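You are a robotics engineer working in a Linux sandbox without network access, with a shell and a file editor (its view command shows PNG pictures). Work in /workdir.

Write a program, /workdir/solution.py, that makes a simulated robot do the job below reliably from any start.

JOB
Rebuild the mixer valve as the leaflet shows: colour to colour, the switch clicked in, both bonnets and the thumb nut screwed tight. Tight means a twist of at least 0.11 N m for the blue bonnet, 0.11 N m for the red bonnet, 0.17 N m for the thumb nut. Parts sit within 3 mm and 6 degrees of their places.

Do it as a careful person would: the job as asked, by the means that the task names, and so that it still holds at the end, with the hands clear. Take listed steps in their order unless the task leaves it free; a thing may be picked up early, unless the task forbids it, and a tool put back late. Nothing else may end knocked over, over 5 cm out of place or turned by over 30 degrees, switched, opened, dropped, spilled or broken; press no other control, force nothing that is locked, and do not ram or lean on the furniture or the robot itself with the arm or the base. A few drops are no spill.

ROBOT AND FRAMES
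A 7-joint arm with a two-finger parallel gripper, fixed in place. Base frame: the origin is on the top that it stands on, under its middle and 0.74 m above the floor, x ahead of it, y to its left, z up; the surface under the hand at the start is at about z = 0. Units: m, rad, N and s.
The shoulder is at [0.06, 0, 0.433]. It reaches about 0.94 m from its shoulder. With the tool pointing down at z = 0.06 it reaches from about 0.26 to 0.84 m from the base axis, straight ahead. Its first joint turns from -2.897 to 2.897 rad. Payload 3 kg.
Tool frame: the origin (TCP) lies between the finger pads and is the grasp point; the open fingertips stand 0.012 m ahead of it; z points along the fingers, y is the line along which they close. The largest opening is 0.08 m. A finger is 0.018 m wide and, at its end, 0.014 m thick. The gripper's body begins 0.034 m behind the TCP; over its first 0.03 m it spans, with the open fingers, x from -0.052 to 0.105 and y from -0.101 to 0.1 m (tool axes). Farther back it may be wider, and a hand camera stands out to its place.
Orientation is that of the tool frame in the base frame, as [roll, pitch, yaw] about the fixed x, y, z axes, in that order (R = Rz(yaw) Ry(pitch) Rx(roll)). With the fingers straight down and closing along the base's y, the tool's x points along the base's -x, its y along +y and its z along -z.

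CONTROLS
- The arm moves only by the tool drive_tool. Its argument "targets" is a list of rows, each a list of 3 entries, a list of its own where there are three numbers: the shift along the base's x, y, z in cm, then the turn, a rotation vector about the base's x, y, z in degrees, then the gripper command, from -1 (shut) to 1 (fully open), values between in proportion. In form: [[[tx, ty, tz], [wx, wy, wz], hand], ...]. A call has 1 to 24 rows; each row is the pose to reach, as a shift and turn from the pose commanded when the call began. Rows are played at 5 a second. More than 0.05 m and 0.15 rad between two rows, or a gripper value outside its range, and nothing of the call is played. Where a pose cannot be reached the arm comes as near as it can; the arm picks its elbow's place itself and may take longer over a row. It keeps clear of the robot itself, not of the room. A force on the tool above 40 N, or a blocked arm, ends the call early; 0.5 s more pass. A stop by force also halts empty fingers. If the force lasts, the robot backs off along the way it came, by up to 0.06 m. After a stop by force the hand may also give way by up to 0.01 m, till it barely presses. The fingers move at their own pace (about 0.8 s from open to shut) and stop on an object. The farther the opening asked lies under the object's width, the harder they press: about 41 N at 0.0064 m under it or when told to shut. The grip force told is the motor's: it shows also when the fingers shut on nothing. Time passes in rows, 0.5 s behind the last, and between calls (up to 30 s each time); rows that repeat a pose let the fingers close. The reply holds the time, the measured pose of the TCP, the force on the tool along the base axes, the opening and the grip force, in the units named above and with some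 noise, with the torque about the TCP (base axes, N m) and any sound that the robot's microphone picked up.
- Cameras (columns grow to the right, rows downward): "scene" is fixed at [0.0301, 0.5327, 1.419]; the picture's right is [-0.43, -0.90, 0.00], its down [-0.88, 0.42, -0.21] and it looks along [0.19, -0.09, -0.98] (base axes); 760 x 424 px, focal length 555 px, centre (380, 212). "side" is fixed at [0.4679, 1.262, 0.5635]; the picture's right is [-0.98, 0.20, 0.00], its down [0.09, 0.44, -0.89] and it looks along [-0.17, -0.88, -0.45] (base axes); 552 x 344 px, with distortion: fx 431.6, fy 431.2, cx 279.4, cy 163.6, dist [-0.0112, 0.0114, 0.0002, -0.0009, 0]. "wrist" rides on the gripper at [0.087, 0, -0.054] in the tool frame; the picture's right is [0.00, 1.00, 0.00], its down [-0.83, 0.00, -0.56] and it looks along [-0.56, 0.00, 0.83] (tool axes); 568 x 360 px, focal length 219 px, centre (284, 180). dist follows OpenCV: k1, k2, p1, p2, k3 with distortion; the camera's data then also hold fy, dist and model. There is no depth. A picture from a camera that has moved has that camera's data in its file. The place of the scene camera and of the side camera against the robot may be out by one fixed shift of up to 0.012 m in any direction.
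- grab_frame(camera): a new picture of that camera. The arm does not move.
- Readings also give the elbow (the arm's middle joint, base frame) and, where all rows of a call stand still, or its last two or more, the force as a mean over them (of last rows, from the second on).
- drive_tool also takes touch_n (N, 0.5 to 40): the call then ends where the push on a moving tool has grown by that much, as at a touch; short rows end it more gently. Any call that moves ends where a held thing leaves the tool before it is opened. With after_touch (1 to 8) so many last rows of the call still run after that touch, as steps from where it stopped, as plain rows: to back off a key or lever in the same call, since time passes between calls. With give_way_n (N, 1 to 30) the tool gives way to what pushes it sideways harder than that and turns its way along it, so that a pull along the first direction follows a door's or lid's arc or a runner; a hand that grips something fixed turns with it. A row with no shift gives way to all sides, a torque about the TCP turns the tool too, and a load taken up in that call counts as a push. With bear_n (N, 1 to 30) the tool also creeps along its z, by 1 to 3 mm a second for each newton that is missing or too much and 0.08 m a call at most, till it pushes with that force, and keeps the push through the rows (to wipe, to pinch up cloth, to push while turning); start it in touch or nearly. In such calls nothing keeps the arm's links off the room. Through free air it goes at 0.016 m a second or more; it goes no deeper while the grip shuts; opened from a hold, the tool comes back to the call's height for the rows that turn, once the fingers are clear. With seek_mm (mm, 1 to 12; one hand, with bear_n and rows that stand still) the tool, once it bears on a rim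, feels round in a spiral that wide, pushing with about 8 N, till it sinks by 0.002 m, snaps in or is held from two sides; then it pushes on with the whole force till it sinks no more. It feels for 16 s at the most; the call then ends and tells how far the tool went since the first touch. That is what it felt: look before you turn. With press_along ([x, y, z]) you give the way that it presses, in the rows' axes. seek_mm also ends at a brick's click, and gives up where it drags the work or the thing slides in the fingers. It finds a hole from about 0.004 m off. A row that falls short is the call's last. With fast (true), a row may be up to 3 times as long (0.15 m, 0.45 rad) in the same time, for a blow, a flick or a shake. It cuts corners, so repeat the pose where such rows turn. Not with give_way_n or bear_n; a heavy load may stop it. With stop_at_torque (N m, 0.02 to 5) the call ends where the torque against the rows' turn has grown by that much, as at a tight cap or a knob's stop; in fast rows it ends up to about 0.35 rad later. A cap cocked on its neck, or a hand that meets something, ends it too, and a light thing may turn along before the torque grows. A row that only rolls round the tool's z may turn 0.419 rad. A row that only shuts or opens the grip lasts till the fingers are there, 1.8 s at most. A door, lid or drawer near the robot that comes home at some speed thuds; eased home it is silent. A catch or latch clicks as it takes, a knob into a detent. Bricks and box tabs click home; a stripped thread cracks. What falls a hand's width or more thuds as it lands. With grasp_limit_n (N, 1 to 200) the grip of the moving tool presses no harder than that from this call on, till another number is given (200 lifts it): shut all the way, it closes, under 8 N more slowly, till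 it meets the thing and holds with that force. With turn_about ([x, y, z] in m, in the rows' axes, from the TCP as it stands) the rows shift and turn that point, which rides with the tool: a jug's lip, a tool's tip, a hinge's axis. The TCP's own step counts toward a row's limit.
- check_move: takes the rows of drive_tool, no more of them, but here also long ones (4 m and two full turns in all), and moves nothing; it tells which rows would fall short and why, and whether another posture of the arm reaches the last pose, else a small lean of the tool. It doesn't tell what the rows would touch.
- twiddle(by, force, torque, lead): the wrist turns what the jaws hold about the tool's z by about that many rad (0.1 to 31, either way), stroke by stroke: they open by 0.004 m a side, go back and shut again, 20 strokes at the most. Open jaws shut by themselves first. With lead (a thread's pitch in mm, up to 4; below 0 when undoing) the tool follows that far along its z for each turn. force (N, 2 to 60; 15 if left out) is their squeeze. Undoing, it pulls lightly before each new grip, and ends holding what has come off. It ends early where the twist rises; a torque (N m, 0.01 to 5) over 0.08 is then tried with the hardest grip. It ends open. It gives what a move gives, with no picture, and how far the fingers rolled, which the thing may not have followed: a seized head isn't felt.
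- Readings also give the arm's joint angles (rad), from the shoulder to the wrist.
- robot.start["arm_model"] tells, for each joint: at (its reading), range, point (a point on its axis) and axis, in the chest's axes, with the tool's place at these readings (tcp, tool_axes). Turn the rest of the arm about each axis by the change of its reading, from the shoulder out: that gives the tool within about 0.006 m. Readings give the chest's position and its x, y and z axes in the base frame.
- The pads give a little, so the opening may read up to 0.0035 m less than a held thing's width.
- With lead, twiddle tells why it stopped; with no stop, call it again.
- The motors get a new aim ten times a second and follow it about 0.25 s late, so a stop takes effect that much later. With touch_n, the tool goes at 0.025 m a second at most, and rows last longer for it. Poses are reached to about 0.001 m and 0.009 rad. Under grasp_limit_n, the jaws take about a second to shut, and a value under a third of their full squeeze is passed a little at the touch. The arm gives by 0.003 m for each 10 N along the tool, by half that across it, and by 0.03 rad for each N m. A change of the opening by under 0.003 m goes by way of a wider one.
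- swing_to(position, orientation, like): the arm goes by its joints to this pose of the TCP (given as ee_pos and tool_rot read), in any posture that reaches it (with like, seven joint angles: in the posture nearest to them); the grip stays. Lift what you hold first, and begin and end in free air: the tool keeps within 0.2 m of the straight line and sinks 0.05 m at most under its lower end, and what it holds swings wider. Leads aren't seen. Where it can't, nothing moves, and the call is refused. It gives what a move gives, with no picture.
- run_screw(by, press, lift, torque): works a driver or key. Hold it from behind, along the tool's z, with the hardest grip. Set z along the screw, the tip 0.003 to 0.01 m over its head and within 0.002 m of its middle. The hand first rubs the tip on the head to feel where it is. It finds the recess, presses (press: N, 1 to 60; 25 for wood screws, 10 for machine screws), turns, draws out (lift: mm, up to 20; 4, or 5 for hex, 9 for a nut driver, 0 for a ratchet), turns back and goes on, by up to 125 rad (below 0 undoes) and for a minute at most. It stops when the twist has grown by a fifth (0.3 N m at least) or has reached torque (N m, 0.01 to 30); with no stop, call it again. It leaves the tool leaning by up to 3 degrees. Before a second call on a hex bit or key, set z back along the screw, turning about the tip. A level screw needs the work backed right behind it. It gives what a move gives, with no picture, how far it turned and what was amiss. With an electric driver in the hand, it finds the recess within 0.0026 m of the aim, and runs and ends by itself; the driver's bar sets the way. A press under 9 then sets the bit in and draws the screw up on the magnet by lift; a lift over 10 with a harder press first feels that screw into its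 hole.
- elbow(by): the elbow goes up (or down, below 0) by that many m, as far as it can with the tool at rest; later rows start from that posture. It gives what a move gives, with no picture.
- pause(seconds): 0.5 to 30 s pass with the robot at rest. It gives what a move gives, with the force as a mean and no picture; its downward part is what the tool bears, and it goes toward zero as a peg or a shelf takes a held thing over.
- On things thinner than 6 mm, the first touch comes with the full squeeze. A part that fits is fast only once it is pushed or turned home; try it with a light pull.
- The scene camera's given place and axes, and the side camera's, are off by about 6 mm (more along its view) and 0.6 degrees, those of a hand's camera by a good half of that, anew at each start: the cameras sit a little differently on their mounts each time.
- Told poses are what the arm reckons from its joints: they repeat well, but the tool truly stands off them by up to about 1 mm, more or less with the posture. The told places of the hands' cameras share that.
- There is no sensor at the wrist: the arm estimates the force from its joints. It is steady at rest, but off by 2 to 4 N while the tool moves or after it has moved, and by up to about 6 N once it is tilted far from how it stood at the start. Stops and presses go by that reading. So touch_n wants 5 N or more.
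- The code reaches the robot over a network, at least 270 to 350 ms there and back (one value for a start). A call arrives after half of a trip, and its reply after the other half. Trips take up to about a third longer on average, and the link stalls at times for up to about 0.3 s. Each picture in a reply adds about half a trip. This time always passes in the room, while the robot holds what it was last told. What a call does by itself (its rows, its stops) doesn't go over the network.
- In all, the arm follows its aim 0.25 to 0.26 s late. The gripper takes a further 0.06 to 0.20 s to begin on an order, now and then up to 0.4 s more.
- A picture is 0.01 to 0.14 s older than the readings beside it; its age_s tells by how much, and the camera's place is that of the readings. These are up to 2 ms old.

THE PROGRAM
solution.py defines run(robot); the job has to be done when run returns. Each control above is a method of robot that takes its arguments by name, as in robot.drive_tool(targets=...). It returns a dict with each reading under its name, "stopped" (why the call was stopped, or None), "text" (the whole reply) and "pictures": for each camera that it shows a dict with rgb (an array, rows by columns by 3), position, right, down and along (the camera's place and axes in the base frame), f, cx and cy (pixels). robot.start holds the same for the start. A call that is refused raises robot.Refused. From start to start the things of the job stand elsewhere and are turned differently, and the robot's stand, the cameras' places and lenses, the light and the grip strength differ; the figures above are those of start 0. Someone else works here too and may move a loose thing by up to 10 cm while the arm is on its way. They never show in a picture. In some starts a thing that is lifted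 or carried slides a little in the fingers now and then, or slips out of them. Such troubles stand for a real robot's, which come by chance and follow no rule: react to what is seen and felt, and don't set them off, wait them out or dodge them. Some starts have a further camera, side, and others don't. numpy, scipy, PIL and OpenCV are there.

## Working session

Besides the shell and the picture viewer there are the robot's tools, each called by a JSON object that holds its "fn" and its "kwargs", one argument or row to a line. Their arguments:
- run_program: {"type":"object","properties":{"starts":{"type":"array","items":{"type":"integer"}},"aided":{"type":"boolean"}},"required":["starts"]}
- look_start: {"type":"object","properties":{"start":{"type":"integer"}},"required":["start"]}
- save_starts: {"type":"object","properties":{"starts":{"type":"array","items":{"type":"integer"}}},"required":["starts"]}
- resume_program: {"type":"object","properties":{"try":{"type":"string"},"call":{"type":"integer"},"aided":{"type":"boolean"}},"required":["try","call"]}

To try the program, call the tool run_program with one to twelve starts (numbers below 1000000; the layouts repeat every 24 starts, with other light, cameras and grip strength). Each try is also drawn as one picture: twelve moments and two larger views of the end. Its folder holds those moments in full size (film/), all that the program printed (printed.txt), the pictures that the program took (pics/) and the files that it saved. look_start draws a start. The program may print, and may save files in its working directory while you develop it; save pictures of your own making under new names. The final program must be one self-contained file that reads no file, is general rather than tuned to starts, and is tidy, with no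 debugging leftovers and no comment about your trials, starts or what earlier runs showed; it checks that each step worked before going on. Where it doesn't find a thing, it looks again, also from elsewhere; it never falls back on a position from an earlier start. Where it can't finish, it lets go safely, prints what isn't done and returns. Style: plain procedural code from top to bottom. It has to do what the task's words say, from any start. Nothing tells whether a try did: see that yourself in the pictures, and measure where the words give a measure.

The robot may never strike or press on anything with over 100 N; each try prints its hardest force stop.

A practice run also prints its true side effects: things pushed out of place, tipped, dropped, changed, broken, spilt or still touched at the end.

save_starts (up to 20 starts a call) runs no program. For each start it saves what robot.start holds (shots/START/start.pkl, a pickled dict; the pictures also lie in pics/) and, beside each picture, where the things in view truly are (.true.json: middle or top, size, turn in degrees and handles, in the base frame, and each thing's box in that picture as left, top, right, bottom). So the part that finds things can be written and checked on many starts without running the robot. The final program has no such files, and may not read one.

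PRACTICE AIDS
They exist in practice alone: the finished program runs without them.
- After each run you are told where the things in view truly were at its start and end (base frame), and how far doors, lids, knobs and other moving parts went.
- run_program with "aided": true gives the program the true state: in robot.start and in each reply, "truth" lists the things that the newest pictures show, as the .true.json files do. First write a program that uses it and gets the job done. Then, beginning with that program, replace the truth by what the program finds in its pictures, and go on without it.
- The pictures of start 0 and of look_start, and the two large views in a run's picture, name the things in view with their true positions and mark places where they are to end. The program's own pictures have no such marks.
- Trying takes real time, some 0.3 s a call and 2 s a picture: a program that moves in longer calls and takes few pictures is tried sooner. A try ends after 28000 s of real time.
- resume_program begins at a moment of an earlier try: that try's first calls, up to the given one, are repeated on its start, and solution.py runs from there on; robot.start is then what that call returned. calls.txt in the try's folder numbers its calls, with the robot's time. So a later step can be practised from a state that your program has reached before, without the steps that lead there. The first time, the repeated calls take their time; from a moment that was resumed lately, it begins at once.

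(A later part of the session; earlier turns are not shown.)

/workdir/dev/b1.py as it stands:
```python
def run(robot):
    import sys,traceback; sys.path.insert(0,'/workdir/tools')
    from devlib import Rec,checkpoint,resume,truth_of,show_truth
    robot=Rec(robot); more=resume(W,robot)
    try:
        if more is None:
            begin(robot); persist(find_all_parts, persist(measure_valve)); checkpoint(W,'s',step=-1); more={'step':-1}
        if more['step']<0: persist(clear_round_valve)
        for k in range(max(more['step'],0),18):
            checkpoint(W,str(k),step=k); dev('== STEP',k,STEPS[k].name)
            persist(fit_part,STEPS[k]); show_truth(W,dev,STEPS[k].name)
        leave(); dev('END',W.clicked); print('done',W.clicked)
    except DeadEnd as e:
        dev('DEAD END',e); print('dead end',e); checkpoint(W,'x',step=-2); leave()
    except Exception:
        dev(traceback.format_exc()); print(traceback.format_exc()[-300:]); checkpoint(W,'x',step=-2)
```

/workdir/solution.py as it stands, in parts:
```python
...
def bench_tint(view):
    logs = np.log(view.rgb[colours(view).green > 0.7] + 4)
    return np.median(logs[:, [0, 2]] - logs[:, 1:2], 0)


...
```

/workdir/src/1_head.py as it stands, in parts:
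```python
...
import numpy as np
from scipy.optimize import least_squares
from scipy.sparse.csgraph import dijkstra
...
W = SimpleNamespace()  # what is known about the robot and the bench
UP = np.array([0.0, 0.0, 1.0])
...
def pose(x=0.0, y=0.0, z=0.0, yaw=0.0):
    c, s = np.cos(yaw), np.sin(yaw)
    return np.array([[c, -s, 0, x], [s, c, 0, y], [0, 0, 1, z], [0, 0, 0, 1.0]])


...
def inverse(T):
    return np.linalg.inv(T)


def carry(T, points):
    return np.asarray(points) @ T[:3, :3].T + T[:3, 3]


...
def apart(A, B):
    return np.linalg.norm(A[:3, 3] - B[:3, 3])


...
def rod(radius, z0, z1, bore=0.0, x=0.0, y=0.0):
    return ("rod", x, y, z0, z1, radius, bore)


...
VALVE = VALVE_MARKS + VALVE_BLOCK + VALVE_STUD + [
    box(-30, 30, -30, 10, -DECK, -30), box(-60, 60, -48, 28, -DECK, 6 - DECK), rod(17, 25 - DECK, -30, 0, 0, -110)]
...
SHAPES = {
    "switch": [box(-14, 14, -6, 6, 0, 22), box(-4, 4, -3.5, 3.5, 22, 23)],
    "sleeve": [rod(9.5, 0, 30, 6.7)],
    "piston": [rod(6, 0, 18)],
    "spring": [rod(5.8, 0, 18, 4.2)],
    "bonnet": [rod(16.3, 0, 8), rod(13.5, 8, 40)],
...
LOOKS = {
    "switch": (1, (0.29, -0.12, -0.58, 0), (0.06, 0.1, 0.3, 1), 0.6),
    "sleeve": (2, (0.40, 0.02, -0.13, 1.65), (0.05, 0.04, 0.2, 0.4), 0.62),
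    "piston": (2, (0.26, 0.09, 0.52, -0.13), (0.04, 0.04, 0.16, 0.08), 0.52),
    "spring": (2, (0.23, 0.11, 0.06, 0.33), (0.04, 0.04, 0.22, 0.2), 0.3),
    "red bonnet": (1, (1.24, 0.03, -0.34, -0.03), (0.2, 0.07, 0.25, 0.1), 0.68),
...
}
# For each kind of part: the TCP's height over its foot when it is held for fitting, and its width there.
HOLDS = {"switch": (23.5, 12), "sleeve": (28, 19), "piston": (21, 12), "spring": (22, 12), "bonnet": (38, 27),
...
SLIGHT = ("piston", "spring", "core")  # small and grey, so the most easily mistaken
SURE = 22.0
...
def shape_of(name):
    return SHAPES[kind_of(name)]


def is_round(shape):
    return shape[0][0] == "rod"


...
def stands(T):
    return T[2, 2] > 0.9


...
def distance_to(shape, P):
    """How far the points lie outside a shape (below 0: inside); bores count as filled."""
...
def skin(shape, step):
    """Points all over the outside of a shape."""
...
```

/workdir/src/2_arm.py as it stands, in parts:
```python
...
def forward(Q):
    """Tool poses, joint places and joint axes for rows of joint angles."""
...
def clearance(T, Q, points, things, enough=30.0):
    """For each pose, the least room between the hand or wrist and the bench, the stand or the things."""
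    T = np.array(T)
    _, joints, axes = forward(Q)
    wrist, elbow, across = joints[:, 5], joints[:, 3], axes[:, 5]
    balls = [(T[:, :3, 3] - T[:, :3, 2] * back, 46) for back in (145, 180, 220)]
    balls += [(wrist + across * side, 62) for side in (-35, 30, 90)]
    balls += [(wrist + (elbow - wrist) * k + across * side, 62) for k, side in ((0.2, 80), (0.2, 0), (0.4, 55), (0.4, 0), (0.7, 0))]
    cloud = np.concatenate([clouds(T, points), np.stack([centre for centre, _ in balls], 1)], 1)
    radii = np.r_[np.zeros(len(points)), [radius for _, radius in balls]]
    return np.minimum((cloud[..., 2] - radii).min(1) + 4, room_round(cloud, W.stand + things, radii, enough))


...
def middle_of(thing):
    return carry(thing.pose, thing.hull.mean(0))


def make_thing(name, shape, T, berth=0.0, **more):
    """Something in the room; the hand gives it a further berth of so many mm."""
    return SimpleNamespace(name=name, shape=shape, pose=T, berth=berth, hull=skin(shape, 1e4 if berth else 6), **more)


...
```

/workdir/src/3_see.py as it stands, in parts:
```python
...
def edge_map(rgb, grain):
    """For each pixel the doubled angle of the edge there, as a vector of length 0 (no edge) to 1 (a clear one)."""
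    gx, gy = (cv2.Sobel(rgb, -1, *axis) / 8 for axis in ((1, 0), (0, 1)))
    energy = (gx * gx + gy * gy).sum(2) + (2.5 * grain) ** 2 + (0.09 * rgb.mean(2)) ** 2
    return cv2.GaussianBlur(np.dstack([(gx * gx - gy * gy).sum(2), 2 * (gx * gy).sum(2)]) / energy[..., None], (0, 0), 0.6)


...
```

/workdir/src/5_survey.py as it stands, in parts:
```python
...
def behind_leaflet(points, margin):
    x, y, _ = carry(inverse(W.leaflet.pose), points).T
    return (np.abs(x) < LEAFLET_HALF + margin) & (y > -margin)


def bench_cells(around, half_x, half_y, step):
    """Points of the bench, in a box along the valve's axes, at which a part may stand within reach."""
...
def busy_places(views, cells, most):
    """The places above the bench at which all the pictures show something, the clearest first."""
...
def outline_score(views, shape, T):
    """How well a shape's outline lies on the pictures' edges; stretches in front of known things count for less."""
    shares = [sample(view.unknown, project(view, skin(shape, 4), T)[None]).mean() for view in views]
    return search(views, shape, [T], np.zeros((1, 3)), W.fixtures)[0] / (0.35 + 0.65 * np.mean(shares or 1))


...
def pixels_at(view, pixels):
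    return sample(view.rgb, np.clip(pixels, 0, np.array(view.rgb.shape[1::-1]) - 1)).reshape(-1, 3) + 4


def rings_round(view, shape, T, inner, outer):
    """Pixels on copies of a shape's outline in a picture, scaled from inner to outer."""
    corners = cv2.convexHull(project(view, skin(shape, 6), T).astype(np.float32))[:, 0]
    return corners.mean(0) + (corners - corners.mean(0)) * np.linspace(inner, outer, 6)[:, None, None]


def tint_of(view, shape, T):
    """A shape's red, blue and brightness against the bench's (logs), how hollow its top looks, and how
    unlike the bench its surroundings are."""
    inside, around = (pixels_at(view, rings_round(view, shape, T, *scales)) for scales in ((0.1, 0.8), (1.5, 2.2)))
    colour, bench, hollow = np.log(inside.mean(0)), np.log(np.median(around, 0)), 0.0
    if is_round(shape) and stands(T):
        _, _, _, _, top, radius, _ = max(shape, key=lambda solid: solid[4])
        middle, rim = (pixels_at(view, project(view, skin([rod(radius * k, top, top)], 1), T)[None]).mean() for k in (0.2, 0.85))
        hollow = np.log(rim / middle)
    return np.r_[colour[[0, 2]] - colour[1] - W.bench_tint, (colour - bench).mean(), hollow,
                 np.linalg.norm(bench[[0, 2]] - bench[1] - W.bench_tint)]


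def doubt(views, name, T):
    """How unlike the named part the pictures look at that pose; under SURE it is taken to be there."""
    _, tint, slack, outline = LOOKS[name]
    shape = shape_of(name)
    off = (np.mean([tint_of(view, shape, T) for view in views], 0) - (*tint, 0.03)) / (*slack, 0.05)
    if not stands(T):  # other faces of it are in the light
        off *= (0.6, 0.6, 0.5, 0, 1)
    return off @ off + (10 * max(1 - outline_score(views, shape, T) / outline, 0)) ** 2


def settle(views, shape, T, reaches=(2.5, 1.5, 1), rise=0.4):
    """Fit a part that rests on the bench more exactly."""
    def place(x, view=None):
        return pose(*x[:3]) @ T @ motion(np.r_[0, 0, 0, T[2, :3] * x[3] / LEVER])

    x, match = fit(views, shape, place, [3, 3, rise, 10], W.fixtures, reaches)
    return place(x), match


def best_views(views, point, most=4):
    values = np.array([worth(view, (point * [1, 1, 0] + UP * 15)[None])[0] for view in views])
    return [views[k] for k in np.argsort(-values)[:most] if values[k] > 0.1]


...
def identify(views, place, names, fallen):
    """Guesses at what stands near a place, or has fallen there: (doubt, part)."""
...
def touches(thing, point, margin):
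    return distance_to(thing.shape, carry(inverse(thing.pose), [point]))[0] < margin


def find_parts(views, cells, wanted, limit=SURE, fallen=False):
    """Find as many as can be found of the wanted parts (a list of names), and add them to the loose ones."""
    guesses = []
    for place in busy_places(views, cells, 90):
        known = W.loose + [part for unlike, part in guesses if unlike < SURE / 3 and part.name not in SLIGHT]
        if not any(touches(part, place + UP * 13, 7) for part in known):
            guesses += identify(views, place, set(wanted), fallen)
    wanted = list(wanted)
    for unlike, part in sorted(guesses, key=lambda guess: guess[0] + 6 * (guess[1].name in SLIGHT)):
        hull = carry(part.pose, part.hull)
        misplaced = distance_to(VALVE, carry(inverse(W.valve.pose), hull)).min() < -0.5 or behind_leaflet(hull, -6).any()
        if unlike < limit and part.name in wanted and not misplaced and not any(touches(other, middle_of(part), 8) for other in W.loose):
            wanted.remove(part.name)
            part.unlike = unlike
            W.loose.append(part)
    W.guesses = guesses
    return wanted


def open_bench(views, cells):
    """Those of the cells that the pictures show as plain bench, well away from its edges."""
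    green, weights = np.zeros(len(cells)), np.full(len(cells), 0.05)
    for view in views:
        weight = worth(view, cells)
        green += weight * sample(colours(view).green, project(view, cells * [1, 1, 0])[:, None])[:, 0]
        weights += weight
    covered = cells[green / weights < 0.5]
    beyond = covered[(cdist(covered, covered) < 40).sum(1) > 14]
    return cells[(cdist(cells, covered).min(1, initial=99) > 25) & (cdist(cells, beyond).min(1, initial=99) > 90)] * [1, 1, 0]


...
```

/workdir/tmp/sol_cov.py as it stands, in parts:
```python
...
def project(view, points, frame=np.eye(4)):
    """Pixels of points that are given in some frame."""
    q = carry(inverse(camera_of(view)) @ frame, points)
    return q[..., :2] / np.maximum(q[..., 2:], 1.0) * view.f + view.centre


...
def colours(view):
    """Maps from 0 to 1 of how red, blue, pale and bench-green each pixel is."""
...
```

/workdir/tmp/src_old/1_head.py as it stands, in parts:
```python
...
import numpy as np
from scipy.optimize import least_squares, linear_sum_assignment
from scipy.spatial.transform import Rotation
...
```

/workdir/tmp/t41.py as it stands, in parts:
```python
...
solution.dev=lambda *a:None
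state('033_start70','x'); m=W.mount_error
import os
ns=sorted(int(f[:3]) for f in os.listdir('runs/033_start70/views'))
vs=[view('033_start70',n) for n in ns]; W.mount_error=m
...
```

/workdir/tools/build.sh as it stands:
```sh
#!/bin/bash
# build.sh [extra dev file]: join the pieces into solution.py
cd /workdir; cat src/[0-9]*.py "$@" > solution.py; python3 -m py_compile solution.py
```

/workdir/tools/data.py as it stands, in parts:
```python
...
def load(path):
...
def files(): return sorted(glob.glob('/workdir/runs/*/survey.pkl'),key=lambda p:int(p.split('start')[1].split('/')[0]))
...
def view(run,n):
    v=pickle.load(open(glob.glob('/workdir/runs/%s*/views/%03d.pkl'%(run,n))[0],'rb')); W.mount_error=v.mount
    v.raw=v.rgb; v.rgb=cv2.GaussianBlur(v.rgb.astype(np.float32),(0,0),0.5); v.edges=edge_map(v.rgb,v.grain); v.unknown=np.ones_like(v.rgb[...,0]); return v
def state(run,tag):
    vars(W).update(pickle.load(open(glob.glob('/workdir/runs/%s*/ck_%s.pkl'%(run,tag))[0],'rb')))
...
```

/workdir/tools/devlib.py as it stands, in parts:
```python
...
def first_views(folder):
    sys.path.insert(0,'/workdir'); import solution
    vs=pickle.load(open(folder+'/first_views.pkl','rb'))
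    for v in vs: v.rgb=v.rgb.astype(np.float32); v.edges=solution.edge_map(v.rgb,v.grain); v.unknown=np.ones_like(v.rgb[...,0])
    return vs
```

View /workdir/tmp/a.png

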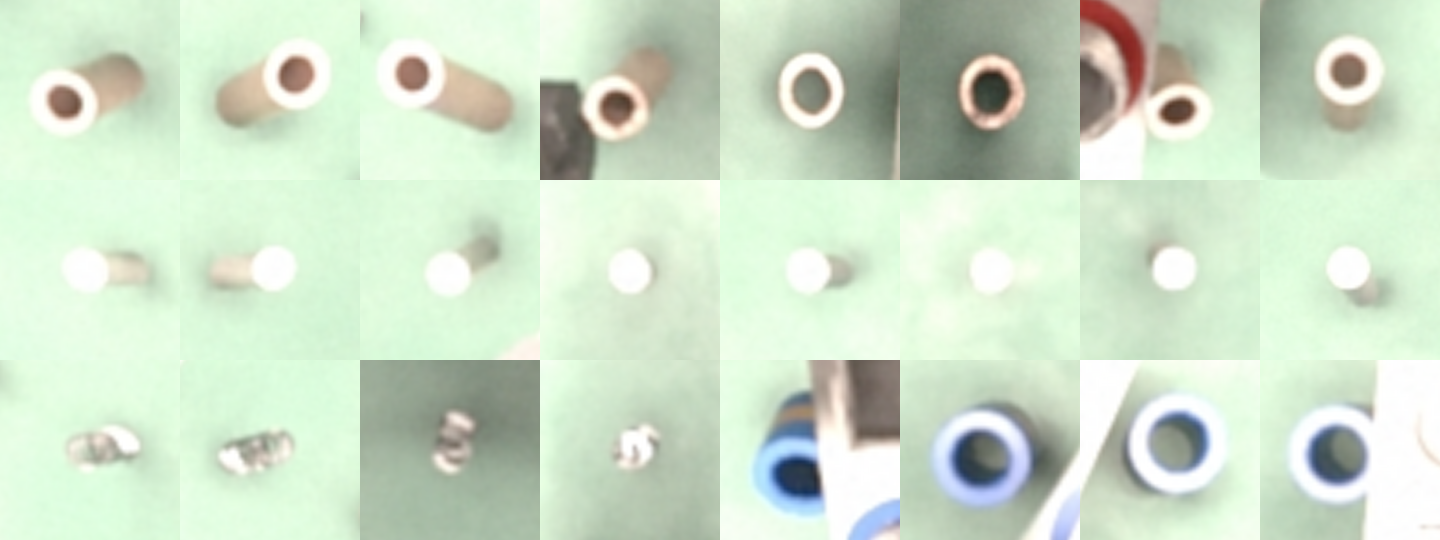

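```bash
cd /workdir; cat > tmp/t42.py <<'EOF'
import sys; sys.path.insert(0,'/workdir/tools')
from data import *
seen={}
for f in sorted(glob.glob('runs/*/first_views.pkl'))+files():
    s=int(f.split('start')[1].split('/')[0])
    if s in seen: continue
    d=pickle.load(open(f,'rb')); vs=d if isinstance(d,list) else d['cal']+d['views']
    L=[];M=[]
    for v in vs[:24]:
        v.rgb=v.rgb.astype(np.float32); g=colours(v).green>0.7
        L.append(np.median(v.rgb[g][:,1])); M.append(v.rgb.mean())
    seen[s]=(np.percentile(L,[0,50,100]).round(),np.percentile(M,[0,50,100]).round(),round(float(np.corrcoef(L,M)[0,1]),2),round(float(np.median([v.grain for v in vs])),1),f.split('/')[-2])
for s,v in sorted(seen.items(),key=lambda kv:kv[1][0][1]): print(s,*v)
EOF
python3 tmp/t42.py; du -sh runs; df -h /workdir | tail -1
```

```text
62 [56. 81. 95.] [62. 74. 83.] 0.61 0.9 033_start62
39 [68. 82. 96.] [61. 72. 88.] 0.83 0.8 009_start39
65 [ 57.  84. 102.] [55. 72. 86.] 0.79 1.8 033_start65
40 [ 72.  86. 106.] [61. 80. 98.] 0.61 2.2 009_start40
13 [ 64.  88. 103.] [56. 78. 87.] 0.87 1.4 024_start13
25 [ 78.  88. 103.] [61. 76. 90.] 0.8 1.4 008_start25
26 [ 65.  88. 107.] [59. 79. 93.] 0.88 1.3 008_start26
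58 [ 64.  89. 109.] [58. 78. 90.] 0.71 1.0 031_start58
52 [ 71.  90. 115.] [57. 81. 98.] 0.52 1.6 027_start52
30 [ 64.  90. 102.] [65. 80. 88.] 0.13 0.9 008_start30
41 [ 80.  90. 105.] [62. 73. 94.] 0.79 1.0 009_start41
24 [ 68.  91. 102.] [65. 78. 93.] 0.43 1.9 008_start24
47 [ 62.  91. 110.] [65. 80. 94.] 0.5 1.1 009_start47
23 [ 75.  92. 109.] [63. 85. 97.] 0.44 1.0 026_start23
71 [ 77.  92. 103.] [59. 80. 90.] 0.61 1.8 033_start71
60 [ 63.  93. 116.] [66. 80. 96.] 0.66 1.6 031_start60
72 [ 61.  93. 112.] [61. 80. 97.] 0.33 1.3 033_start72
37 [ 69.  94. 113.] [63. 83. 93.] 0.46 1.1 009_start37
42 [ 65.  94. 108.] [61. 83. 98.] 0.71 1.0 009_start42
17 [ 77.  95. 114.] [65. 81. 95.] 0.33 1.3 026_start17
38 [ 78.  96. 113.] [65. 81. 97.] 0.66 1.8 009_start38
43 [ 70.  96. 120.] [ 55.  79. 100.] 0.79 1.1 009_start43
45 [ 82.  96. 116.] [ 76.  84. 102.] 0.77 1.0 009_start45
27 [ 85.  98. 112.] [66. 83. 96.] 0.42 2.0 008_start27
57 [ 77.  99. 113.] [67. 86. 96.] 0.48 1.2 031_start57
67 [ 77.  99. 110.] [68. 90. 98.] 0.67 1.9 033_start67
32 [ 78.  99. 123.] [ 68.  87. 105.] 0.83 0.9 008_start32
36 [ 81.  99. 120.] [ 73.  91. 101.] 0.61 1.0 009_start36
54 [ 84. 100. 121.] [ 67.  87. 100.] 0.54 2.0 031_start54
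59 [ 90. 100. 117.] [ 77.  87. 105.] 0.76 1.9 031_start59
28 [ 81. 100. 113.] [ 68.  93. 104.] 0.66 1.1 008_start28
15 [ 78. 102. 116.] [ 71.  87. 107.] 0.71 2.1 024_start15
16 [ 87. 102. 126.] [ 69.  88. 108.] 0.71 1.6 024_start16
55 [ 85. 102. 115.] [ 81.  89. 108.] 0.69 1.9 031_start55
29 [ 79. 102. 132.] [ 76.  93. 116.] 0.43 1.1 008_start29
53 [ 66. 103. 126.] [ 60.  84. 101.] 0.69 1.8 031_start53
63 [ 73. 103. 116.] [ 67.  93. 105.] 0.88 1.3 033_start63
20 [ 76. 104. 122.] [ 67.  87. 103.] 0.59 1.6 026_start20
68 [ 88. 105. 123.] [ 80.  91. 111.] 0.16 1.3 033_start68
34 [ 79. 108. 128.] [ 69.  92. 106.] 0.72 0.9 008_start34
14 [ 79. 109. 128.] [ 77.  93. 116.] 0.64 1.0 024_start14
18 [ 78. 109. 136.] [ 68.  91. 109.] 0.5 1.3 026_start18
46 [ 72. 109. 125.] [ 86.  93. 107.] 0.47 1.1 009_start46
21 [ 88. 110. 125.] [ 80.  98. 112.] 0.83 1.7 026_start21
66 [ 84. 110. 132.] [ 70.  92. 100.] 0.46 1.9 033_start66
48 [ 83. 111. 136.] [ 78.  98. 115.] 0.55 1.0 026_start48
35 [ 92. 112. 135.] [ 83.  95. 116.] 0.86 0.9 008_start35
44 [ 96. 113. 141.] [ 83.  99. 120.] 0.37 0.9 009_start44
22 [ 75. 114. 132.] [ 85.  96. 114.] 0.42 0.8 026_start22
50 [ 99. 114. 126.] [ 87.  99. 110.] 0.42 1.0 027_start50
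33 [ 96. 119. 139.] [ 85. 103. 122.] 0.65 1.1 008_start33
31 [111. 120. 138.] [ 89. 102. 125.] 0.63 1.5 008_start31
56 [ 94. 126. 160.] [ 86. 109. 135.] 0.68 1.9 031_start56
69 [114. 129. 143.] [ 92. 108. 122.] 0.58 1.0 033_start69
64 [ 95. 130. 154.] [ 80. 112. 137.] 0.82 1.3 033_start64
61 [ 91. 131. 160.] [ 85. 112. 135.] 0.73 1.4 033_start61
19 [ 99. 132. 156.] [ 91. 107. 134.] 0.71 1.3 026_start19
51 [103. 138. 161.] [ 95. 116. 140.] 0.49 1.2 027_start51
49 [103. 149. 167.] [ 99. 123. 139.] 0.59 1.4 027_start49
9.4G	runs
/dev/vda        252G   11G   71G  14% /
```

```bash
cd /workdir; python3 - <<'EOF'
p='src/3_see.py'; s=open(p).read()
s=s.replace("(0.09 * rgb.mean(2)) ** 2","(0.09 * np.minimum(rgb.mean(2), 140)) ** 2")
open(p,'w').write(s)
p='src/5_survey.py'; s=open(p).read()
s=s.replace('''    """A shape's red, blue and brightness against the bench's (logs), how hollow its top looks, and how
    unlike the bench its surroundings are."""''','''    """A shape's red, blue and brightness against the bench's (logs), how hollow its top looks, how
    unlike the bench its surroundings are, and how far they are from white."""''')
s=s.replace('''                 np.linalg.norm(bench[[0, 2]] - bench[1] - W.bench_tint)]''','''                 np.linalg.norm(bench[[0, 2]] - bench[1] - W.bench_tint), np.log(259) - bench.mean()]''')
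s=s.replace('''    off = (np.mean([tint_of(view, shape, T) for view in views], 0) - (*tint, 0.03)) / (*slack, 0.05)
''','''    *seen, headroom = np.mean([tint_of(view, shape, T) for view in views], 0)
    expected = np.minimum((*tint, 0.03), (9, 9, 0.8 * headroom, 9, 9))
    off = (seen - expected) / (*slack, 0.05) * min(0.4 + headroom, 1)  # in glare all colours fade
''')
a=s.index('def find_parts('); b=s.index('def open_bench(')
s=s[:a]+'''def share_out(guesses, wanted):
    """For each wanted part a guess at a spot of its own, or (3 * SURE, None), with the least doubt in all."""
    spots = []
    for unlike, part in sorted(guesses, key=lambda guess: guess[0]):
        shared = [spot for first, spot in spots if touches(first, middle_of(part), 8) or touches(part, middle_of(first), 8)]
        if shared:
            shared[0].setdefault(part.name, (unlike, part))
        else:
            spots.append((part, {part.name: (unlike, part)}))
    table = [[spot.get(name, (3 * SURE, None)) for _, spot in spots + [(None, {})] * len(wanted)] for name in wanted]
    return [table[i][k] for i, k in zip(*linear_sum_assignment([[unlike for unlike, _ in row] for row in table]))]


def is_possible(part):
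    hull = carry(part.pose, part.hull)
    return not (distance_to(VALVE, carry(inverse(W.valve.pose), hull)).min() < -0.5 or behind_leaflet(hull, -6).any()
                or any(touches(other, middle_of(part), 8) for other in W.loose))


def find_parts(views, cells, wanted, limit=SURE, fallen=False):
    """Add as many as can be found of the wanted parts (a list of names) to the loose ones; gives those still missing."""
    guesses = []
    for place in busy_places(views, cells, 90):
        known = W.loose + [part for unlike, part in guesses if unlike < SURE / 3 and part.name not in SLIGHT]
        if not any(touches(part, place + UP * 13, 7) for part in known):
            guesses += [guess for guess in identify(views, place, set(wanted), fallen) if is_possible(guess[1])]
    found = share_out(guesses, wanted)
    W.loose += [part for unlike, part in found if unlike < limit]
    W.guesses = guesses  # DEV
    for unlike, part in guesses:  # DEV
        part.unlike = unlike  # DEV
    return [name for name, (unlike, _) in zip(wanted, found) if unlike >= limit]


'''+s[b:]
open(p,'w').write(s)
p='src/1_head.py'; s=open(p).read()
s=s.replace("from scipy.optimize import least_squares","from scipy.optimize import least_squares, linear_sum_assignment")
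open(p,'w').write(s)
p='src/2_arm.py'; s=open(p).read()
s=s.replace('''    T = np.array(T)
    _, joints, axes = forward(Q)
''','''    T = np.array(T)
    if len(T) > 200:  # in lots, to spare memory
        return np.concatenate([clearance(T[k:k + 200], Q[k:k + 200], points, things, enough) for k in range(0, len(T), 200)])
    _, joints, axes = forward(Q)
''')
open(p,'w').write(s)
EOF
tools/build.sh dev/b1.py
cat > tmp/t43.py <<'EOF'
import sys; sys.path.insert(0,'/workdir/tools')
from data import *
import solution,os,resource
solution.dev=lambda *a:None
cv2.setNumThreads(1)
def redo(v,gain,noise,rng):
    raw=v.rgb.astype(np.float32)*gain
    if noise: raw=raw+cv2.GaussianBlur(rng.normal(0,noise,raw.shape).astype(np.float32),(0,0),0.6)
    v.rgb=raw.clip(0,255); v.grain=np.median(np.linalg.norm(v.rgb[:,2:]-v.rgb[:,:-2],axis=2))/2; v.edges=edge_map(v.rgb,v.grain); v.unknown=np.ones_like(v.rgb[...,0])
def test(tag,views,true):
    W.loose=[]; W.bench_tint=bench_tint(views[0]); middle=carry(W.valve.pose,[0,-70,0]); wanted=[n for n in LOOKS for _ in range(LOOKS[n][0])]
    t=time.time(); find_parts(views,bench_cells(middle,420,260,4),wanted,2*SURE)
    wrong=[(p.name,round(float(p.unlike),1)) for p in W.loose if not any(p.name==n and np.linalg.norm(p.pose[:2,3]-c[:2])<4 for n,c in true)]
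    miss=[n for n,c in true if not any(p.name==n and np.linalg.norm(p.pose[:2,3]-c[:2])<4 for p in W.loose)]
    print(tag,'WRONG' if wrong else '',wrong or '','MISS' if miss else '',miss or '',sorted([(round(float(p.unlike),1),p.name) for p in W.loose])[-3:],'%.0fs'%(time.time()-t),flush=True)
mode=sys.argv[1]
if mode=='70':
    state('033_start70','x'); m=W.mount_error
    ns=sorted(int(f[:3]) for f in os.listdir('runs/033_start70/views')); vs=[view('033_start70',n) for n in ns]; W.mount_error=m
    true=[(p.name,p.pose[:3,3]) for p in W.loose if apart(p.pose,pose(652,190))>9]+[('sleeve',np.array([648,182.])),('spring',np.array([705.5,175]))]
    for a,b in ((2,20),(2,34),(34,48),(48,61)): test('70 %d-%d'%(a,b),vs[a:b],true)
else:
  for f in sorted(glob.glob('runs/03[13]*/first_views.pkl'))[int(sys.argv[2])::int(sys.argv[3])]:
    run=f.split('/')[1]; state(run,'s'); true=[(p.name,p.pose[:3,3]) for p in W.loose]
    vs=pickle.load(open(f,'rb'))
    for v in vs: v.rgb=v.rgb.astype(np.float32)
    level=np.median([np.median(v.rgb[colours(v).green>0.7][:,1]) for v in vs]); rng=np.random.default_rng(0)
    for v in vs: redo(v,*{'n':(1,0),'b':(225/level,0),'d':(42/level,4)}[mode],rng)
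    test(run[4:]+mode,vs,true)
print('rss',resource.getrusage(0).ru_maxrss//1024)
EOF
export OMP_NUM_THREADS=1 OPENBLAS_NUM_THREADS=1; (python3 tmp/t43.py 70; python3 tmp/t43.py b 0 2) > tmp/o1.txt 2>&1 & python3 tmp/t43.py n 0 1 > tmp/o2.txt 2>&1; wait; cat tmp/o1.txt tmp/o2.txt
```

```text
70 2-20     [(7.5, 'sleeve'), (8.1, 'piston'), (11.2, 'piston')] 26s
70 2-34     [(7.5, 'sleeve'), (8.1, 'piston'), (11.2, 'piston')] 30s
70 34-48     [(4.3, 'piston'), (6.4, 'sleeve'), (9.7, 'piston')] 21s
70 48-61     [(5.5, 'piston'), (6.1, 'piston'), (8.2, 'core')] 19s
rss 443
start53b     [(9.2, 'piston'), (11.3, 'piston'), (18.7, 'red coil')] 29s
start55b     [(2.6, 'spring'), (2.8, 'piston'), (3.1, 'red coil')] 26s
start57b     [(3.7, 'nut'), (6.9, 'piston'), (13.6, 'piston')] 25s
start59b     [(3.3, 'blue coil'), (4.8, 'tube'), (7.8, 'core')] 26s
start61b     [(2.2, 'sleeve'), (2.4, 'piston'), (2.6, 'blue coil')] 26s
start63b     [(3.8, 'sleeve'), (11.0, 'piston'), (12.8, 'piston')] 26s
start65b     [(7.6, 'core'), (11.0, 'tube'), (11.6, 'switch')] 29s
start67b     [(3.3, 'blue coil'), (4.7, 'core'), (5.1, 'piston')] 25s
start69b     [(4.2, 'piston'), (4.9, 'switch'), (5.0, 'red coil')] 24s
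start72b WRONG [('piston', 14.7), ('spring', 10.9)] MISS ['piston', 'spring'] [(9.2, 'tube'), (10.9, 'spring'), (14.7, 'piston')] 23s
rss 263
start53n     [(3.6, 'spring'), (4.8, 'blue coil'), (15.9, 'red coil')] 30s
start54n     [(4.6, 'tube'), (6.3, 'red bonnet'), (6.7, 'spring')] 24s
start55n     [(2.3, 'core'), (2.7, 'nut'), (5.1, 'yoke')] 26s
start56n     [(4.1, 'blue bonnet'), (4.5, 'spring'), (5.4, 'red coil')] 25s
start57n     [(2.0, 'tube'), (2.3, 'tube'), (6.9, 'spring')] 23s
start58n     [(3.9, 'spring'), (5.3, 'red bonnet'), (5.6, 'spring')] 24s
start59n     [(6.3, 'blue coil'), (8.8, 'core'), (10.9, 'tube')] 25s
start60n     [(5.1, 'red coil'), (6.4, 'spring'), (7.1, 'tube')] 26s
start61n     [(1.3, 'tube'), (1.7, 'nut'), (2.2, 'blue coil')] 25s
start62n     [(2.5, 'spring'), (2.9, 'core'), (3.5, 'nut')] 24s
start63n     [(2.5, 'sleeve'), (2.6, 'spring'), (4.1, 'tile')] 25s
start64n     [(2.6, 'core'), (4.5, 'spring'), (6.9, 'spring')] 23s
start65n     [(7.0, 'yoke'), (8.0, 'tube'), (11.8, 'core')] 28s
start66n     [(2.4, 'spring'), (3.0, 'red coil'), (3.1, 'nut')] 24s
start67n     [(2.5, 'red coil'), (3.3, 'blue coil'), (5.4, 'core')] 22s
start68n     [(3.7, 'tube'), (4.4, 'nut'), (4.9, 'tube')] 22s
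start69n     [(2.0, 'sleeve'), (6.4, 'red coil'), (9.0, 'switch')] 25s
start71n     [(2.4, 'red coil'), (3.8, 'blue bonnet'), (3.8, 'tube')] 23s
start72n     [(5.5, 'core'), (6.5, 'yoke'), (10.2, 'tube')] 24s
rss 266
```

```bash
cd /workdir; cat > tmp/t44.py <<'EOF'
import sys; sys.path.insert(0,'/workdir/tools')
from data import *
exec(open('tmp/t43.py').read().split('def test')[0].split('from data import *')[1])
import collections
R=collections.defaultdict(list)
def tex(v,shape,T):
    _,_,_,_,top,radius,_=max(shape,key=lambda s:s[4])
    px=np.log(np.vstack([pixels_at(v,project(v,skin([rod(radius*k,top,top)],1),T)[None]) for k in (0.2,0.45,0.7)])).mean(1)
    return px.std()
def add(tag,vs,parts):
    for p in parts:
        if p.name in SLIGHT:
            near=best_views(vs,middle_of(p)); R[tag,p.name].append(np.r_[np.mean([tint_of(v,p.shape,p.pose) for v in near],0),np.mean([tex(v,p.shape,p.pose) for v in near]),outline_score(near,SHAPES['piston'],p.pose)])
for f in sorted(glob.glob('runs/03[13]*/first_views.pkl')):
    run=f.split('/')[1]; state(run,'s')
    for mode in 'nbd':
        vs=pickle.load(open(f,'rb'))
        for v in vs: v.rgb=v.rgb.astype(np.float32)
        level=np.median([np.median(v.rgb[colours(v).green>0.7][:,1]) for v in vs[:5]]); rng=np.random.default_rng(0)
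        for v in vs: redo(v,*{'n':(1,0),'b':(225/level,0),'d':(42/level,4)}[mode],rng)
        W.bench_tint=bench_tint(vs[0]); add(mode,vs,W.loose)
state('033_start70','x'); m=W.mount_error
ns=sorted(int(f[:3]) for f in os.listdir('runs/033_start70/views')); vs=[view('033_start70',n) for n in ns[:34]]; W.mount_error=m
add('70',vs,[p for p in W.loose if apart(p.pose,pose(652,190))>9]+[make_thing('spring',SHAPES['spring'],pose(705.5,175))])
for k,v in sorted(R.items(),key=lambda kv:kv[0][::-1]):
    v=np.array(v); print('%-3s%-7s'%k,v.mean(0),v.std(0),'tex',np.percentile(v[:,6],[0,10,90,100]))
EOF
python3 tmp/t44.py
```

```text
70 core    [ 0.05  0.06 -0.21 -0.09  0.02  0.3   0.03  0.44] [0.01 0.01 0.04 0.07 0.01 0.14 0.02 0.06] tex [0.   0.01 0.05 0.05]
b  core    [ 0.12  0.07 -0.15 -0.05  0.05  0.39  0.06  0.41] [0.04 0.02 0.11 0.1  0.04 0.22 0.04 0.05] tex [0.   0.02 0.1  0.2 ]
d  core    [ 0.13  0.07 -0.03 -0.15  0.03  1.97  0.09  0.26] [0.03 0.02 0.15 0.14 0.01 0.2  0.04 0.06] tex [0.04 0.06 0.15 0.19]
n  core    [ 0.14  0.07 -0.04 -0.16  0.03  1.12  0.09  0.4 ] [0.04 0.02 0.15 0.15 0.01 0.26 0.04 0.05] tex [0.03 0.06 0.16 0.2 ]
70 piston  [ 0.17  0.14  0.05 -0.01  0.03  0.16  0.    0.37] [0.   0.01 0.02 0.   0.   0.01 0.   0.01] tex [0. 0. 0. 0.]
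b  piston  [ 0.24  0.14  0.16 -0.02  0.05  0.32  0.01  0.46] [0.03 0.04 0.12 0.02 0.04 0.14 0.02 0.07] tex [0.   0.   0.01 0.11]
d  piston  [ 0.25  0.09  0.49 -0.14  0.03  1.9   0.03  0.46] [0.01 0.01 0.09 0.03 0.01 0.13 0.02 0.04] tex [0.01 0.02 0.04 0.14]
n  piston  [ 0.26  0.09  0.51 -0.14  0.03  1.04  0.03  0.56] [0.01 0.02 0.09 0.03 0.01 0.18 0.02 0.04] tex [0.01 0.02 0.04 0.15]
70 spring  [ 0.2   0.14 -0.05  0.09  0.04  0.31  0.19  0.31] [0.   0.02 0.03 0.14 0.01 0.04 0.02 0.03] tex [0.18 0.18 0.2  0.21]
b  spring  [ 0.23  0.11 -0.07  0.2   0.05  0.33  0.22  0.35] [0.02 0.02 0.11 0.15 0.04 0.15 0.06 0.04] tex [0.1  0.15 0.31 0.33]
d  spring  [0.21 0.1  0.02 0.23 0.03 1.91 0.25 0.25] [0.02 0.02 0.13 0.17 0.01 0.14 0.05 0.04] tex [0.11 0.18 0.32 0.35]
n  spring  [0.22 0.11 0.02 0.24 0.03 1.06 0.27 0.34] [0.02 0.01 0.14 0.18 0.01 0.19 0.06 0.04] tex [0.12 0.19 0.35 0.37]
```

```bash
cd /workdir; python3 - <<'EOF'
import re
p='src/5_survey.py'; s=open(p).read()
a=s.index('def tint_of('); b=s.index('def settle(')
s=s[:a]+'''def tint_of(view, shape, T):
    """A shape's red, blue and brightness against the bench's (logs), how hollow and how mottled its top looks,
    how unlike the bench its surroundings are, and how far they are from white."""
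    inside, around = (pixels_at(view, rings_round(view, shape, T, *scales)) for scales in ((0.1, 0.8), (1.5, 2.2)))
    colour, bench, hollow, mottled = np.log(inside.mean(0)), np.log(np.median(around, 0)), 0.0, 0.0
    if is_round(shape) and stands(T):
        _, _, _, _, top, radius, _ = max(shape, key=lambda solid: solid[4])
        rings = [pixels_at(view, project(view, skin([rod(radius * k, top, top)], 1), T)[None]) for k in (0.2, 0.45, 0.7, 0.85)]
        hollow, mottled = np.log(rings[-1].mean() / rings[0].mean()), np.log(np.vstack(rings[:-1])).mean(1).std()
    return np.r_[colour[[0, 2]] - colour[1] - W.bench_tint, (colour - bench).mean(), hollow, mottled,
                 np.linalg.norm(bench[[0, 2]] - bench[1] - W.bench_tint), np.log(259) - bench.mean()]


def doubt(views, name, T):
    """How unlike the named part the pictures look at that pose; under SURE it is taken to be there."""
    _, tint, slack, outline = LOOKS[name]
    shape, (mottle, leeway) = shape_of(name), MOTTLES.get(name, (0, np.inf))
    *seen, headroom = np.mean([tint_of(view, shape, T) for view in views], 0)
    off = (seen - np.array([*tint[:2], min(tint[2], 0.8 * headroom), tint[3], mottle, 0.03])) / (*slack, leeway, 0.05)
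    off[:4] *= min(0.4 + headroom, 1)  # in glare all colours fade
    if not stands(T):  # other faces of it are in the light
        off *= (0.6, 0.6, 0.5, 0, 0, 1)
    return off @ off + (10 * max(1 - outline_score(views, shape, T) / outline, 0)) ** 2


'''+s[b:]
open(p,'w').write(s)
p='src/1_head.py'; s=open(p).read()
s=s.replace('''# For each kind of part: the TCP's height''','''MOTTLES = {"piston": (0.03, 0.06), "spring": (0.25, 0.08)}  # how mottled the top looks, and the slack
# For each kind of part: the TCP's height''')
open(p,'w').write(s)
EOF
tools/build.sh dev/b1.py
export OMP_NUM_THREADS=1 OPENBLAS_NUM_THREADS=1; (python3 tmp/t43.py 70; python3 tmp/t43.py b 1 2;  python3 tmp/t43.py b 18 2) > tmp/o1.txt 2>&1 & (python3 tmp/t43.py d 0 2; python3 tmp/t43.py n 1 3) > tmp/o2.txt 2>&1; wait; cat tmp/o1.txt tmp/o2.txt
```

```text
70 2-20     [(7.5, 'sleeve'), (8.3, 'piston'), (11.4, 'piston')] 25s
70 2-34     [(7.5, 'sleeve'), (8.3, 'piston'), (11.4, 'piston')] 27s
70 34-48     [(4.7, 'piston'), (6.4, 'sleeve'), (10.0, 'piston')] 20s
70 48-61     [(5.6, 'piston'), (6.3, 'piston'), (8.2, 'core')] 20s
rss 444
start54b     [(9.5, 'spring'), (9.7, 'piston'), (10.9, 'nut')] 24s
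start56b     [(10.8, 'piston'), (12.2, 'core'), (19.9, 'piston')] 24s
start58b     [(4.6, 'piston'), (6.6, 'blue bonnet'), (7.6, 'red bonnet')] 23s
start60b     [(8.0, 'piston'), (8.6, 'tube'), (9.8, 'piston')] 23s
start62b     [(7.9, 'nut'), (9.2, 'sleeve'), (22.2, 'piston')] 23s
start64b     [(3.2, 'core'), (3.5, 'piston'), (5.1, 'spring')] 24s
start66b     [(4.7, 'sleeve'), (5.2, 'piston'), (6.8, 'piston')] 25s
start68b     [(5.5, 'tube'), (6.3, 'nut'), (9.5, 'piston')] 23s
start71b     [(7.2, 'yoke'), (7.6, 'piston'), (24.4, 'piston')] 25s
rss 205
start72b     [(7.6, 'sleeve'), (9.2, 'tube'), (28.8, 'piston')] 26s
rss 196
start53d     [(12.8, 'spring'), (22.0, 'tile'), (43.6, 'red coil')] 30s
start55d     [(8.0, 'nut'), (9.4, 'switch'), (15.8, 'yoke')] 25s
start57d     [(22.6, 'switch'), (25.1, 'spring'), (28.7, 'tile')] 27s
start59d     [(13.8, 'tube'), (14.0, 'blue coil'), (33.3, 'core')] 26s
start61d     [(11.4, 'tube'), (13.0, 'switch'), (22.8, 'tile')] 23s
start63d     [(9.8, 'core'), (13.4, 'blue coil'), (15.2, 'tile')] 26s
start65d     [(28.3, 'tube'), (37.1, 'tile'), (38.2, 'core')] 30s
start67d     [(10.0, 'switch'), (10.7, 'red bonnet'), (31.4, 'core')] 24s
start69d     [(13.3, 'red coil'), (13.5, 'red bonnet'), (13.7, 'tube')] 29s
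start72d     [(22.6, 'tile'), (23.3, 'red bonnet'), (23.6, 'core')] 31s
rss 267
start54n     [(4.6, 'tube'), (6.3, 'red bonnet'), (6.7, 'spring')] 25s
start57n     [(2.0, 'tube'), (2.3, 'tube'), (7.5, 'spring')] 26s
start60n     [(5.1, 'red coil'), (6.5, 'spring'), (7.1, 'tube')] 25s
start63n     [(2.5, 'sleeve'), (2.7, 'spring'), (4.1, 'tile')] 25s
start66n     [(3.1, 'nut'), (3.1, 'spring'), (3.7, 'spring')] 25s
start69n     [(2.0, 'sleeve'), (6.4, 'red coil'), (9.0, 'switch')] 24s
rss 201
```

```bash
cd /workdir; for s in 63 64 65 67 68 69 71 72; do echo "== $s"; grep -B4 -A3 "TROUBLE" runs/033_start$s/dev.txt | grep -v "plans\|carry \|in hand\|valve \[" | cut -c1-210 | sed 's/np.float64//g; s/array//g; s/  */ /g'; done | head -150
```

```text
== 63
[74 172] restage switch [(8.1, 9.4, ([-0.15, 0.86, -0. , 1.72, 0.01, 0.56, -1.88]), ([-0., 0., -1.]), ([0., 0., 1.]))]
[78 180] there switch [-0.03 0.33 -0.01] match 0.52 doubt 1.8
[81 185] between [-0.33 -0.55 0.45] z -0.47 match 0.34
[82 187] shut 0.0 34.4 [ 0.1 -0.4 -0.4]
[83 188] TROUBLE the switch was not between the fingers
[98 212] found [('switch', ([ 757.51, -126.6 , -0.41]), ([0., 0., 1.]), 0.6)] knocked [] missing [] [(0.6, 'switch', ([ 758., -127., -0.]), ([0., 0., 1.])), (0.7, 'switch', ([ 757
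[101 222] there switch [-0.55 0.53 -0.01] match 0.55 doubt 3.1
[104 227] between [0.21 0.13 0.21] z -0.47 match 0.46
--
[482 1032] ! None stopped in row 9: the held thing left the tool; the commande
[482 1032] slip at [-356.19 -138.1 -39.07] after 3.3 s
[482 1032] TROUBLE the nut slipped out of the fingers
[499 1058] found [('nut', ([ 160.05, -178.84, -0. ]), ([0., 0., 1.]), 0.4)] knocked [] missing [] [(0.4, 'nut', ([ 160., -179., -0.]), ([0., 0., 1.])), (72.8, 'nut', ([ 83., -10
[499 1058] restage nut [(7.3, 6.2, ([-1.16, 0.46, -0.08, 2.72, 0.59, 0.76, -0.07]), ([ 0.14, 0.69, -0.71]), ([0., 0., 1.]))]
[502 1067] there nut [ 0.41 -0.27 -0.01] match 0.80 doubt 1.1
== 64
[32 50] survey 16 [] (6.9, 'spring')
[32 50] clear blue coil
[36 87] there blue coil [0.66 1.96 0. ] match 0.10 doubt 141.4
[36 87] TROUBLE the blue coil is no longer where it was
[53 117] found [('blue coil', ([546.65, 254.5 , -0.25]), ([0., 0., 1.]), 1.1)] knocked [] missing [] [(1.1, 'blue coil', ([547., 255., -0.]), ([0., 0., 1.])), (46.4, 'blue coil', ([
[53 117] clear blue coil
[56 130] there blue coil [ 0.51 -0.06 0. ] match 0.52 doubt 26.6
== 65
[75 156] == STEP 0 switch
[79 163] there switch [ 0.13 -0.54 -0.01] match 0.53 doubt 9.2
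[82 168] between [-0.42 -0.28 -0.15] z -0.28 match 0.36
[83 170] shut 0.0 25.8 [-0.1 -0.2 -0.5]
[84 171] TROUBLE the switch was not between the fingers
[95 191] found [('switch', ([ 314. , -124.39, -0.26]), ([0., 0., 1.]), 8.1)] knocked [] missing [] [(8.1, 'switch', ([ 314., -124., -0.]), ([0., 0., 1.])), (8.1, 'switch', ([ 314
[98 210] there switch [-0.31 -0.09 -0.01] match 0.53 doubt 15.7
[101 215] between [ 0.3 -0.34 0.55] z -0.29 match 0.47
--
[411 912] ! None stopped in row 13: the held thing left the tool; the command
[411 912] slip at [ 82.29 -54.41 38.12] after 4.3 s
[411 912] TROUBLE the red coil slipped out of the fingers
[432 948] found [('red coil', ([367.58, 11.34, -1.13]), ([0., 0., 1.]), 4.3)] knocked [] missing [] [(4.3, 'red coil', ([368., 11., -1.]), ([0., 0., 1.])), (53.3, 'red coil', ([36
[436 959] there red coil [ 0.28 0.02 -0.03] match 0.67 doubt 3.1
[439 964] between [-0.08 -0.52 0.2 ] z -1.21 match 0.58
== 67
[42 104] shut 26.9 32.1 [1.6 1.5 2.8]
[44 108] carried [290.67 173.97 26.59] [ 0.88 -0.18 0.02 -0.16 -1.92 0.54 2.83]
[44 108] TROUBLE no clear way for the arm
[45 122] carried [-234.3 120.03 26.49] [-0.44 -0.42 0.17 0.77 -1.87 -0.49 0.45]
[49 133] down False [ 0.5 -0.31 0.27] [-1.4 2.9 8. ]
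== 68
[35 57] survey 17 [] (4.9, 'tube')
[35 57] clear sleeve
[39 92] there sleeve [ 0. -5. 0.] match 0.00 doubt 154.7
[39 92] TROUBLE the sleeve is no longer where it was
[62 131] found [] knocked [] missing ['sleeve'] [(15.3, 'sleeve', ([445., 117., 0.]), ([0., 0., 1.])), (20.3, 'sleeve', ([445., 117., 0.]), ([0., 0., 1.])), (64.4, 'sleeve', ([480
[83 170] found [('sleeve', ([445.1 , 117.08, 0.14]), ([0., 0., 1.]), 5.1)] knocked [] missing [] [(5.1, 'sleeve', ([445., 117., 0.]), ([0., 0., 1.])), (14.5, 'sleeve', ([443., 118
[83 170] clear red bonnet
--
[555 1346] ! None stopped in row 24: the held thing left the tool; the command
[555 1346] slip at [ 113.76 -101.13 -25.01] after 6.8 s
[555 1346] TROUBLE the tile slipped out of the fingers
[570 1368] found [('tile', ([643.99, 71.99, -0.59]), ([0., 0., 1.]), 1.0)] knocked [] missing [] [(1.0, 'tile', ([644., 72., -1.]), ([0., 0., 1.])), (1.2, 'tile', ([644., 73., -
[570 1368] restage tile [(8.0, 8.9, ([ 0.26, 0.82, -0.01, 1.77, -0.53, 0.82, -0.71]), ([-0.09, -0.42, -0.91]), ([0., 0., 1.]))]
[573 1379] there tile [ 0.12 -0.11 0.01] match 0.78 doubt 13.5
== 69
[333 747] ! None stopped in row 16: the held thing left the tool; the command
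[333 747] slip at [-118.25 -81.54 -19.7 ] after 4.7 s
[333 747] TROUBLE the tube slipped out of the fingers
[348 769] found [('tube', ([ 275.43, -534.91, 7.82]), ([0.36, 0.93, 0. ]), 5.9)] knocked [] missing [] [(5.9, 'tube', ([ 275., -535., 8.]), ([0.36, 0.93, 0. ])), (6.0, 'tube', arra
[348 769] restage tube [(6.6, 7.9, ([-1.2 , 0.71, 0.03, 2.08, -0.09, 0.34, 0.84]), ([-0.01, -0.01, -1. ]), ([0.36, 0.93, 0. ]))]
[351 780] there tube [-0.58 -0.48 -0.01] match 0.55 doubt 9.1
--
[383 836] ! None stopped in row 20: the held thing left the tool; the command
[383 836] slip at [-88.24 -23.94 -3.81] after 5.5 s
[383 836] TROUBLE the tube slipped out of the fingers
[401 864] found [('tube', ([ 162.37, -486.48, 8.91]), ([1. , 0.03, 0. ]), 4.5)] knocked [] missing [] [(4.5, 'tube', ([ 162., -486., 9.]), ([1. , 0.03, 0. ])), (4.8, 'tube', arra
[401 864] restage tube [(6.3, 6.0, ([-1.33, 0.65, -0. , 2.14, 0.08, 0.56, -3.02]), ([-0.01, 0.21, -0.98]), ([1. , 0.03, 0. ]))]
[405 888] there tube [ 0.07 -0.04 -0.01] match 0.56 doubt 10.3
== 71
[45 106] clear blue bonnet
[49 123] there blue bonnet [-0.27 -1.65 0.01] match 0.37 doubt 25.8
[52 128] between [0.34 0.18 0.23] z -0.73 match 0.37
[53 130] shut 0.0 20.6 [-1.3 1.2 -0.9]
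[54 132] TROUBLE the blue bonnet was not between the fingers
[69 154] found [('blue bonnet', ([321.02, 484.56, -0.61]), ([0., 0., 1.]), 2.8)] knocked [] missing [] [(2.8, 'blue bonnet', ([321., 485., -1.]), ([0., 0., 1.])), (2.9, 'blue bonnet', ar
[69 154] clear blue bonnet
[72 168] there blue bonnet [-1.22 0.03 -0. ] match 0.41 doubt 30.6
--
[328 771] ! None stopped in row 9: the held thing left the tool; the commande
[328 771] slip at [120.08 14.21 -6.24] after 3.4 s
[328 771] TROUBLE the core slipped out of the fingers
[341 791] found [('core', ([278.74, 245.6 , 4.99]), ([-0.02, 1. , 0. ]), 7.7)] knocked [] missing [] [(7.7, 'core', ([279., 246., 5.]), ([-0.02, 1. , 0. ])), (7.8, 'core', arra
[345 800] there core [-0.11 -0.64 -0.01] match 0.63 doubt 0.4
[348 805] between [-0.55 0.22 1.05] z -0.07 match 0.54
--
[536 1183] ! None stopped in row 11: the held thing left the tool; the command
[536 1183] slip at [-323.78 -59.45 -38.72] after 3.8 s
[536 1183] TROUBLE the nut slipped out of the fingers
[551 1209] found [] knocked [] missing ['nut'] [(19.7, 'nut', ([599., 616., 12.]), ([-0.97, 0.25, 0. ])), (21.7, 'nut', ([582., 621., 12.]), ([ 0.97, -0.25, 0. ])), (46.1, 'nut', ar
[561 1225] found [] knocked [] missing ['nut'] [(25.2, 'nut', ([582., 621., 12.]), ([ 0.97, -0.26, 0. ])), (25.3, 'nut', ([582., 621., 12.]), ([ 0.97, -0.26, 0. ])), (108.3, 'nut', a
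[585 1271] found [('nut', ([598.7 , 616.5 , 12.42]), ([-0.97, 0.26, 0. ]), 18.6)] knocked [] missing [] [(18.6, 'nut', ([599., 616., 12.]), ([-0.97, 0.26, 0. ])), (18.6, 'nut', arr
--
[594 1300] ! None stopped in row 16: the held thing left the tool; the command
[594 1300] slip at [-183.48 -110.84 -28.2 ] after 4.9 s
[594 1300] TROUBLE the nut slipped out of the fingers
[609 1326] found [] knocked [] missing ['nut'] [(11.1, 'nut', ([446., 612., -2.]), ([0., 0., 1.])), (16.0, 'nut', ([446., 612., -3.]), ([0., 0., 1.])), (16.0, 'nut', ([446., 612., 
[627 1361] found [('nut', ([445.78, 612.51, -1.96]), ([0., 0., 1.]), 8.3)] knocked [] missing [] [(8.3, 'nut', ([446., 613., -2.]), ([0., 0., 1.])), (10.4, 'nut', ([446., 613., -2.
[630 1374] there nut [ 1.59 1.33 -0.02] match 0.56 doubt 10.3
--
[639 1392] lower nut False [ 1.14 0.25 45.84] [0.9 1.1 0. ]
[643 1399] lower nut False [ 1.11 0.28 46.02] [3. 2. 1.2]
[644 1400] TROUBLE the nut does not go in
[646 1408] carried [-0.06 -0.16 -0.63] [-0.01 -0. 0.01 0. -0.03 -0. 0.02]
[648 1412] down False [ 0.44 -0.46 -1.33] [-2. 2.3 -0.1]
--
[746 1601] ! None stopped in row 8: the held thing left the tool; the commande
[746 1601] slip at [-113.35 -229.19 -18.09] after 4.3 s
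[746 1601] TROUBLE the nut slipped out of the fingers
[761 1623] found [('nut', ([286.62, 569.26, -0.3 ]), ([0., 0., 1.]), 0.7)] knocked [] missing [] [(0.7, 'nut', ([287., 569., -0.]), ([0., 0., 1.])), (0.7, 'nut', ([287., 569., -0.]
[764 1629] there nut [-0.16 -0.39 -0.01] match 0.53 doubt 14.5
[767 1634] between [-0.22 0.38 0.01] z -0.23 match 0.45
== 72
[162 347] == STEP 4 piston
[165 352] there piston [0.53 0. 0. ] match 0.74 doubt 4.0
[168 357] between [ 0.34 -0.39 -0.23] z -0.03 match 0.43
[169 359] shut 0.0 29.2 [1. 0.8 1.9]
[170 360] TROUBLE the piston was not between the fingers
[183 382] found [('piston', ([480.61, 516.26, -0.95]), ([0., 0., 1.]), 2.4)] knocked [] missing [] [(2.4, 'piston', ([481., 516., -1.]), ([0., 0., 1.]))]
[186 386] there piston [ 0.1 0.05 -0. ] match 0.75 doubt 2.8
[189 391] between [-0.3 0.13 -0.42] z -0.90 match 0.62
--
[482 1108] ! None stopped in row 17: the held thing left the tool; the command
[482 1108] slip at [-238.36 -151.32 -38.8 ] after 4.9 s
[482 1108] TROUBLE the nut slipped out of the fingers
[497 1133] found [('nut', ([368.41, 635.85, 14.03]), ([ 0., 0., -1.]), 2.9)] knocked [] missing [] [(2.9, 'nut', ([368., 636., 14.]), ([ 0., 0., -1.])), (10.5, 'nut', ([369., 636.
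[497 1133] restage nut [(5.8, 6.5, ([ 1.19, 0.95, -0.03, 1.89, 0.19, -0.23, -0.07]), ([ 0.26, 0.45, -0.86]), ([-0.5 , -0.87, -0. ]))]
[500 1140] there nut [ 1.01 0.96 -0. ] match 0.50 doubt 15.1
```

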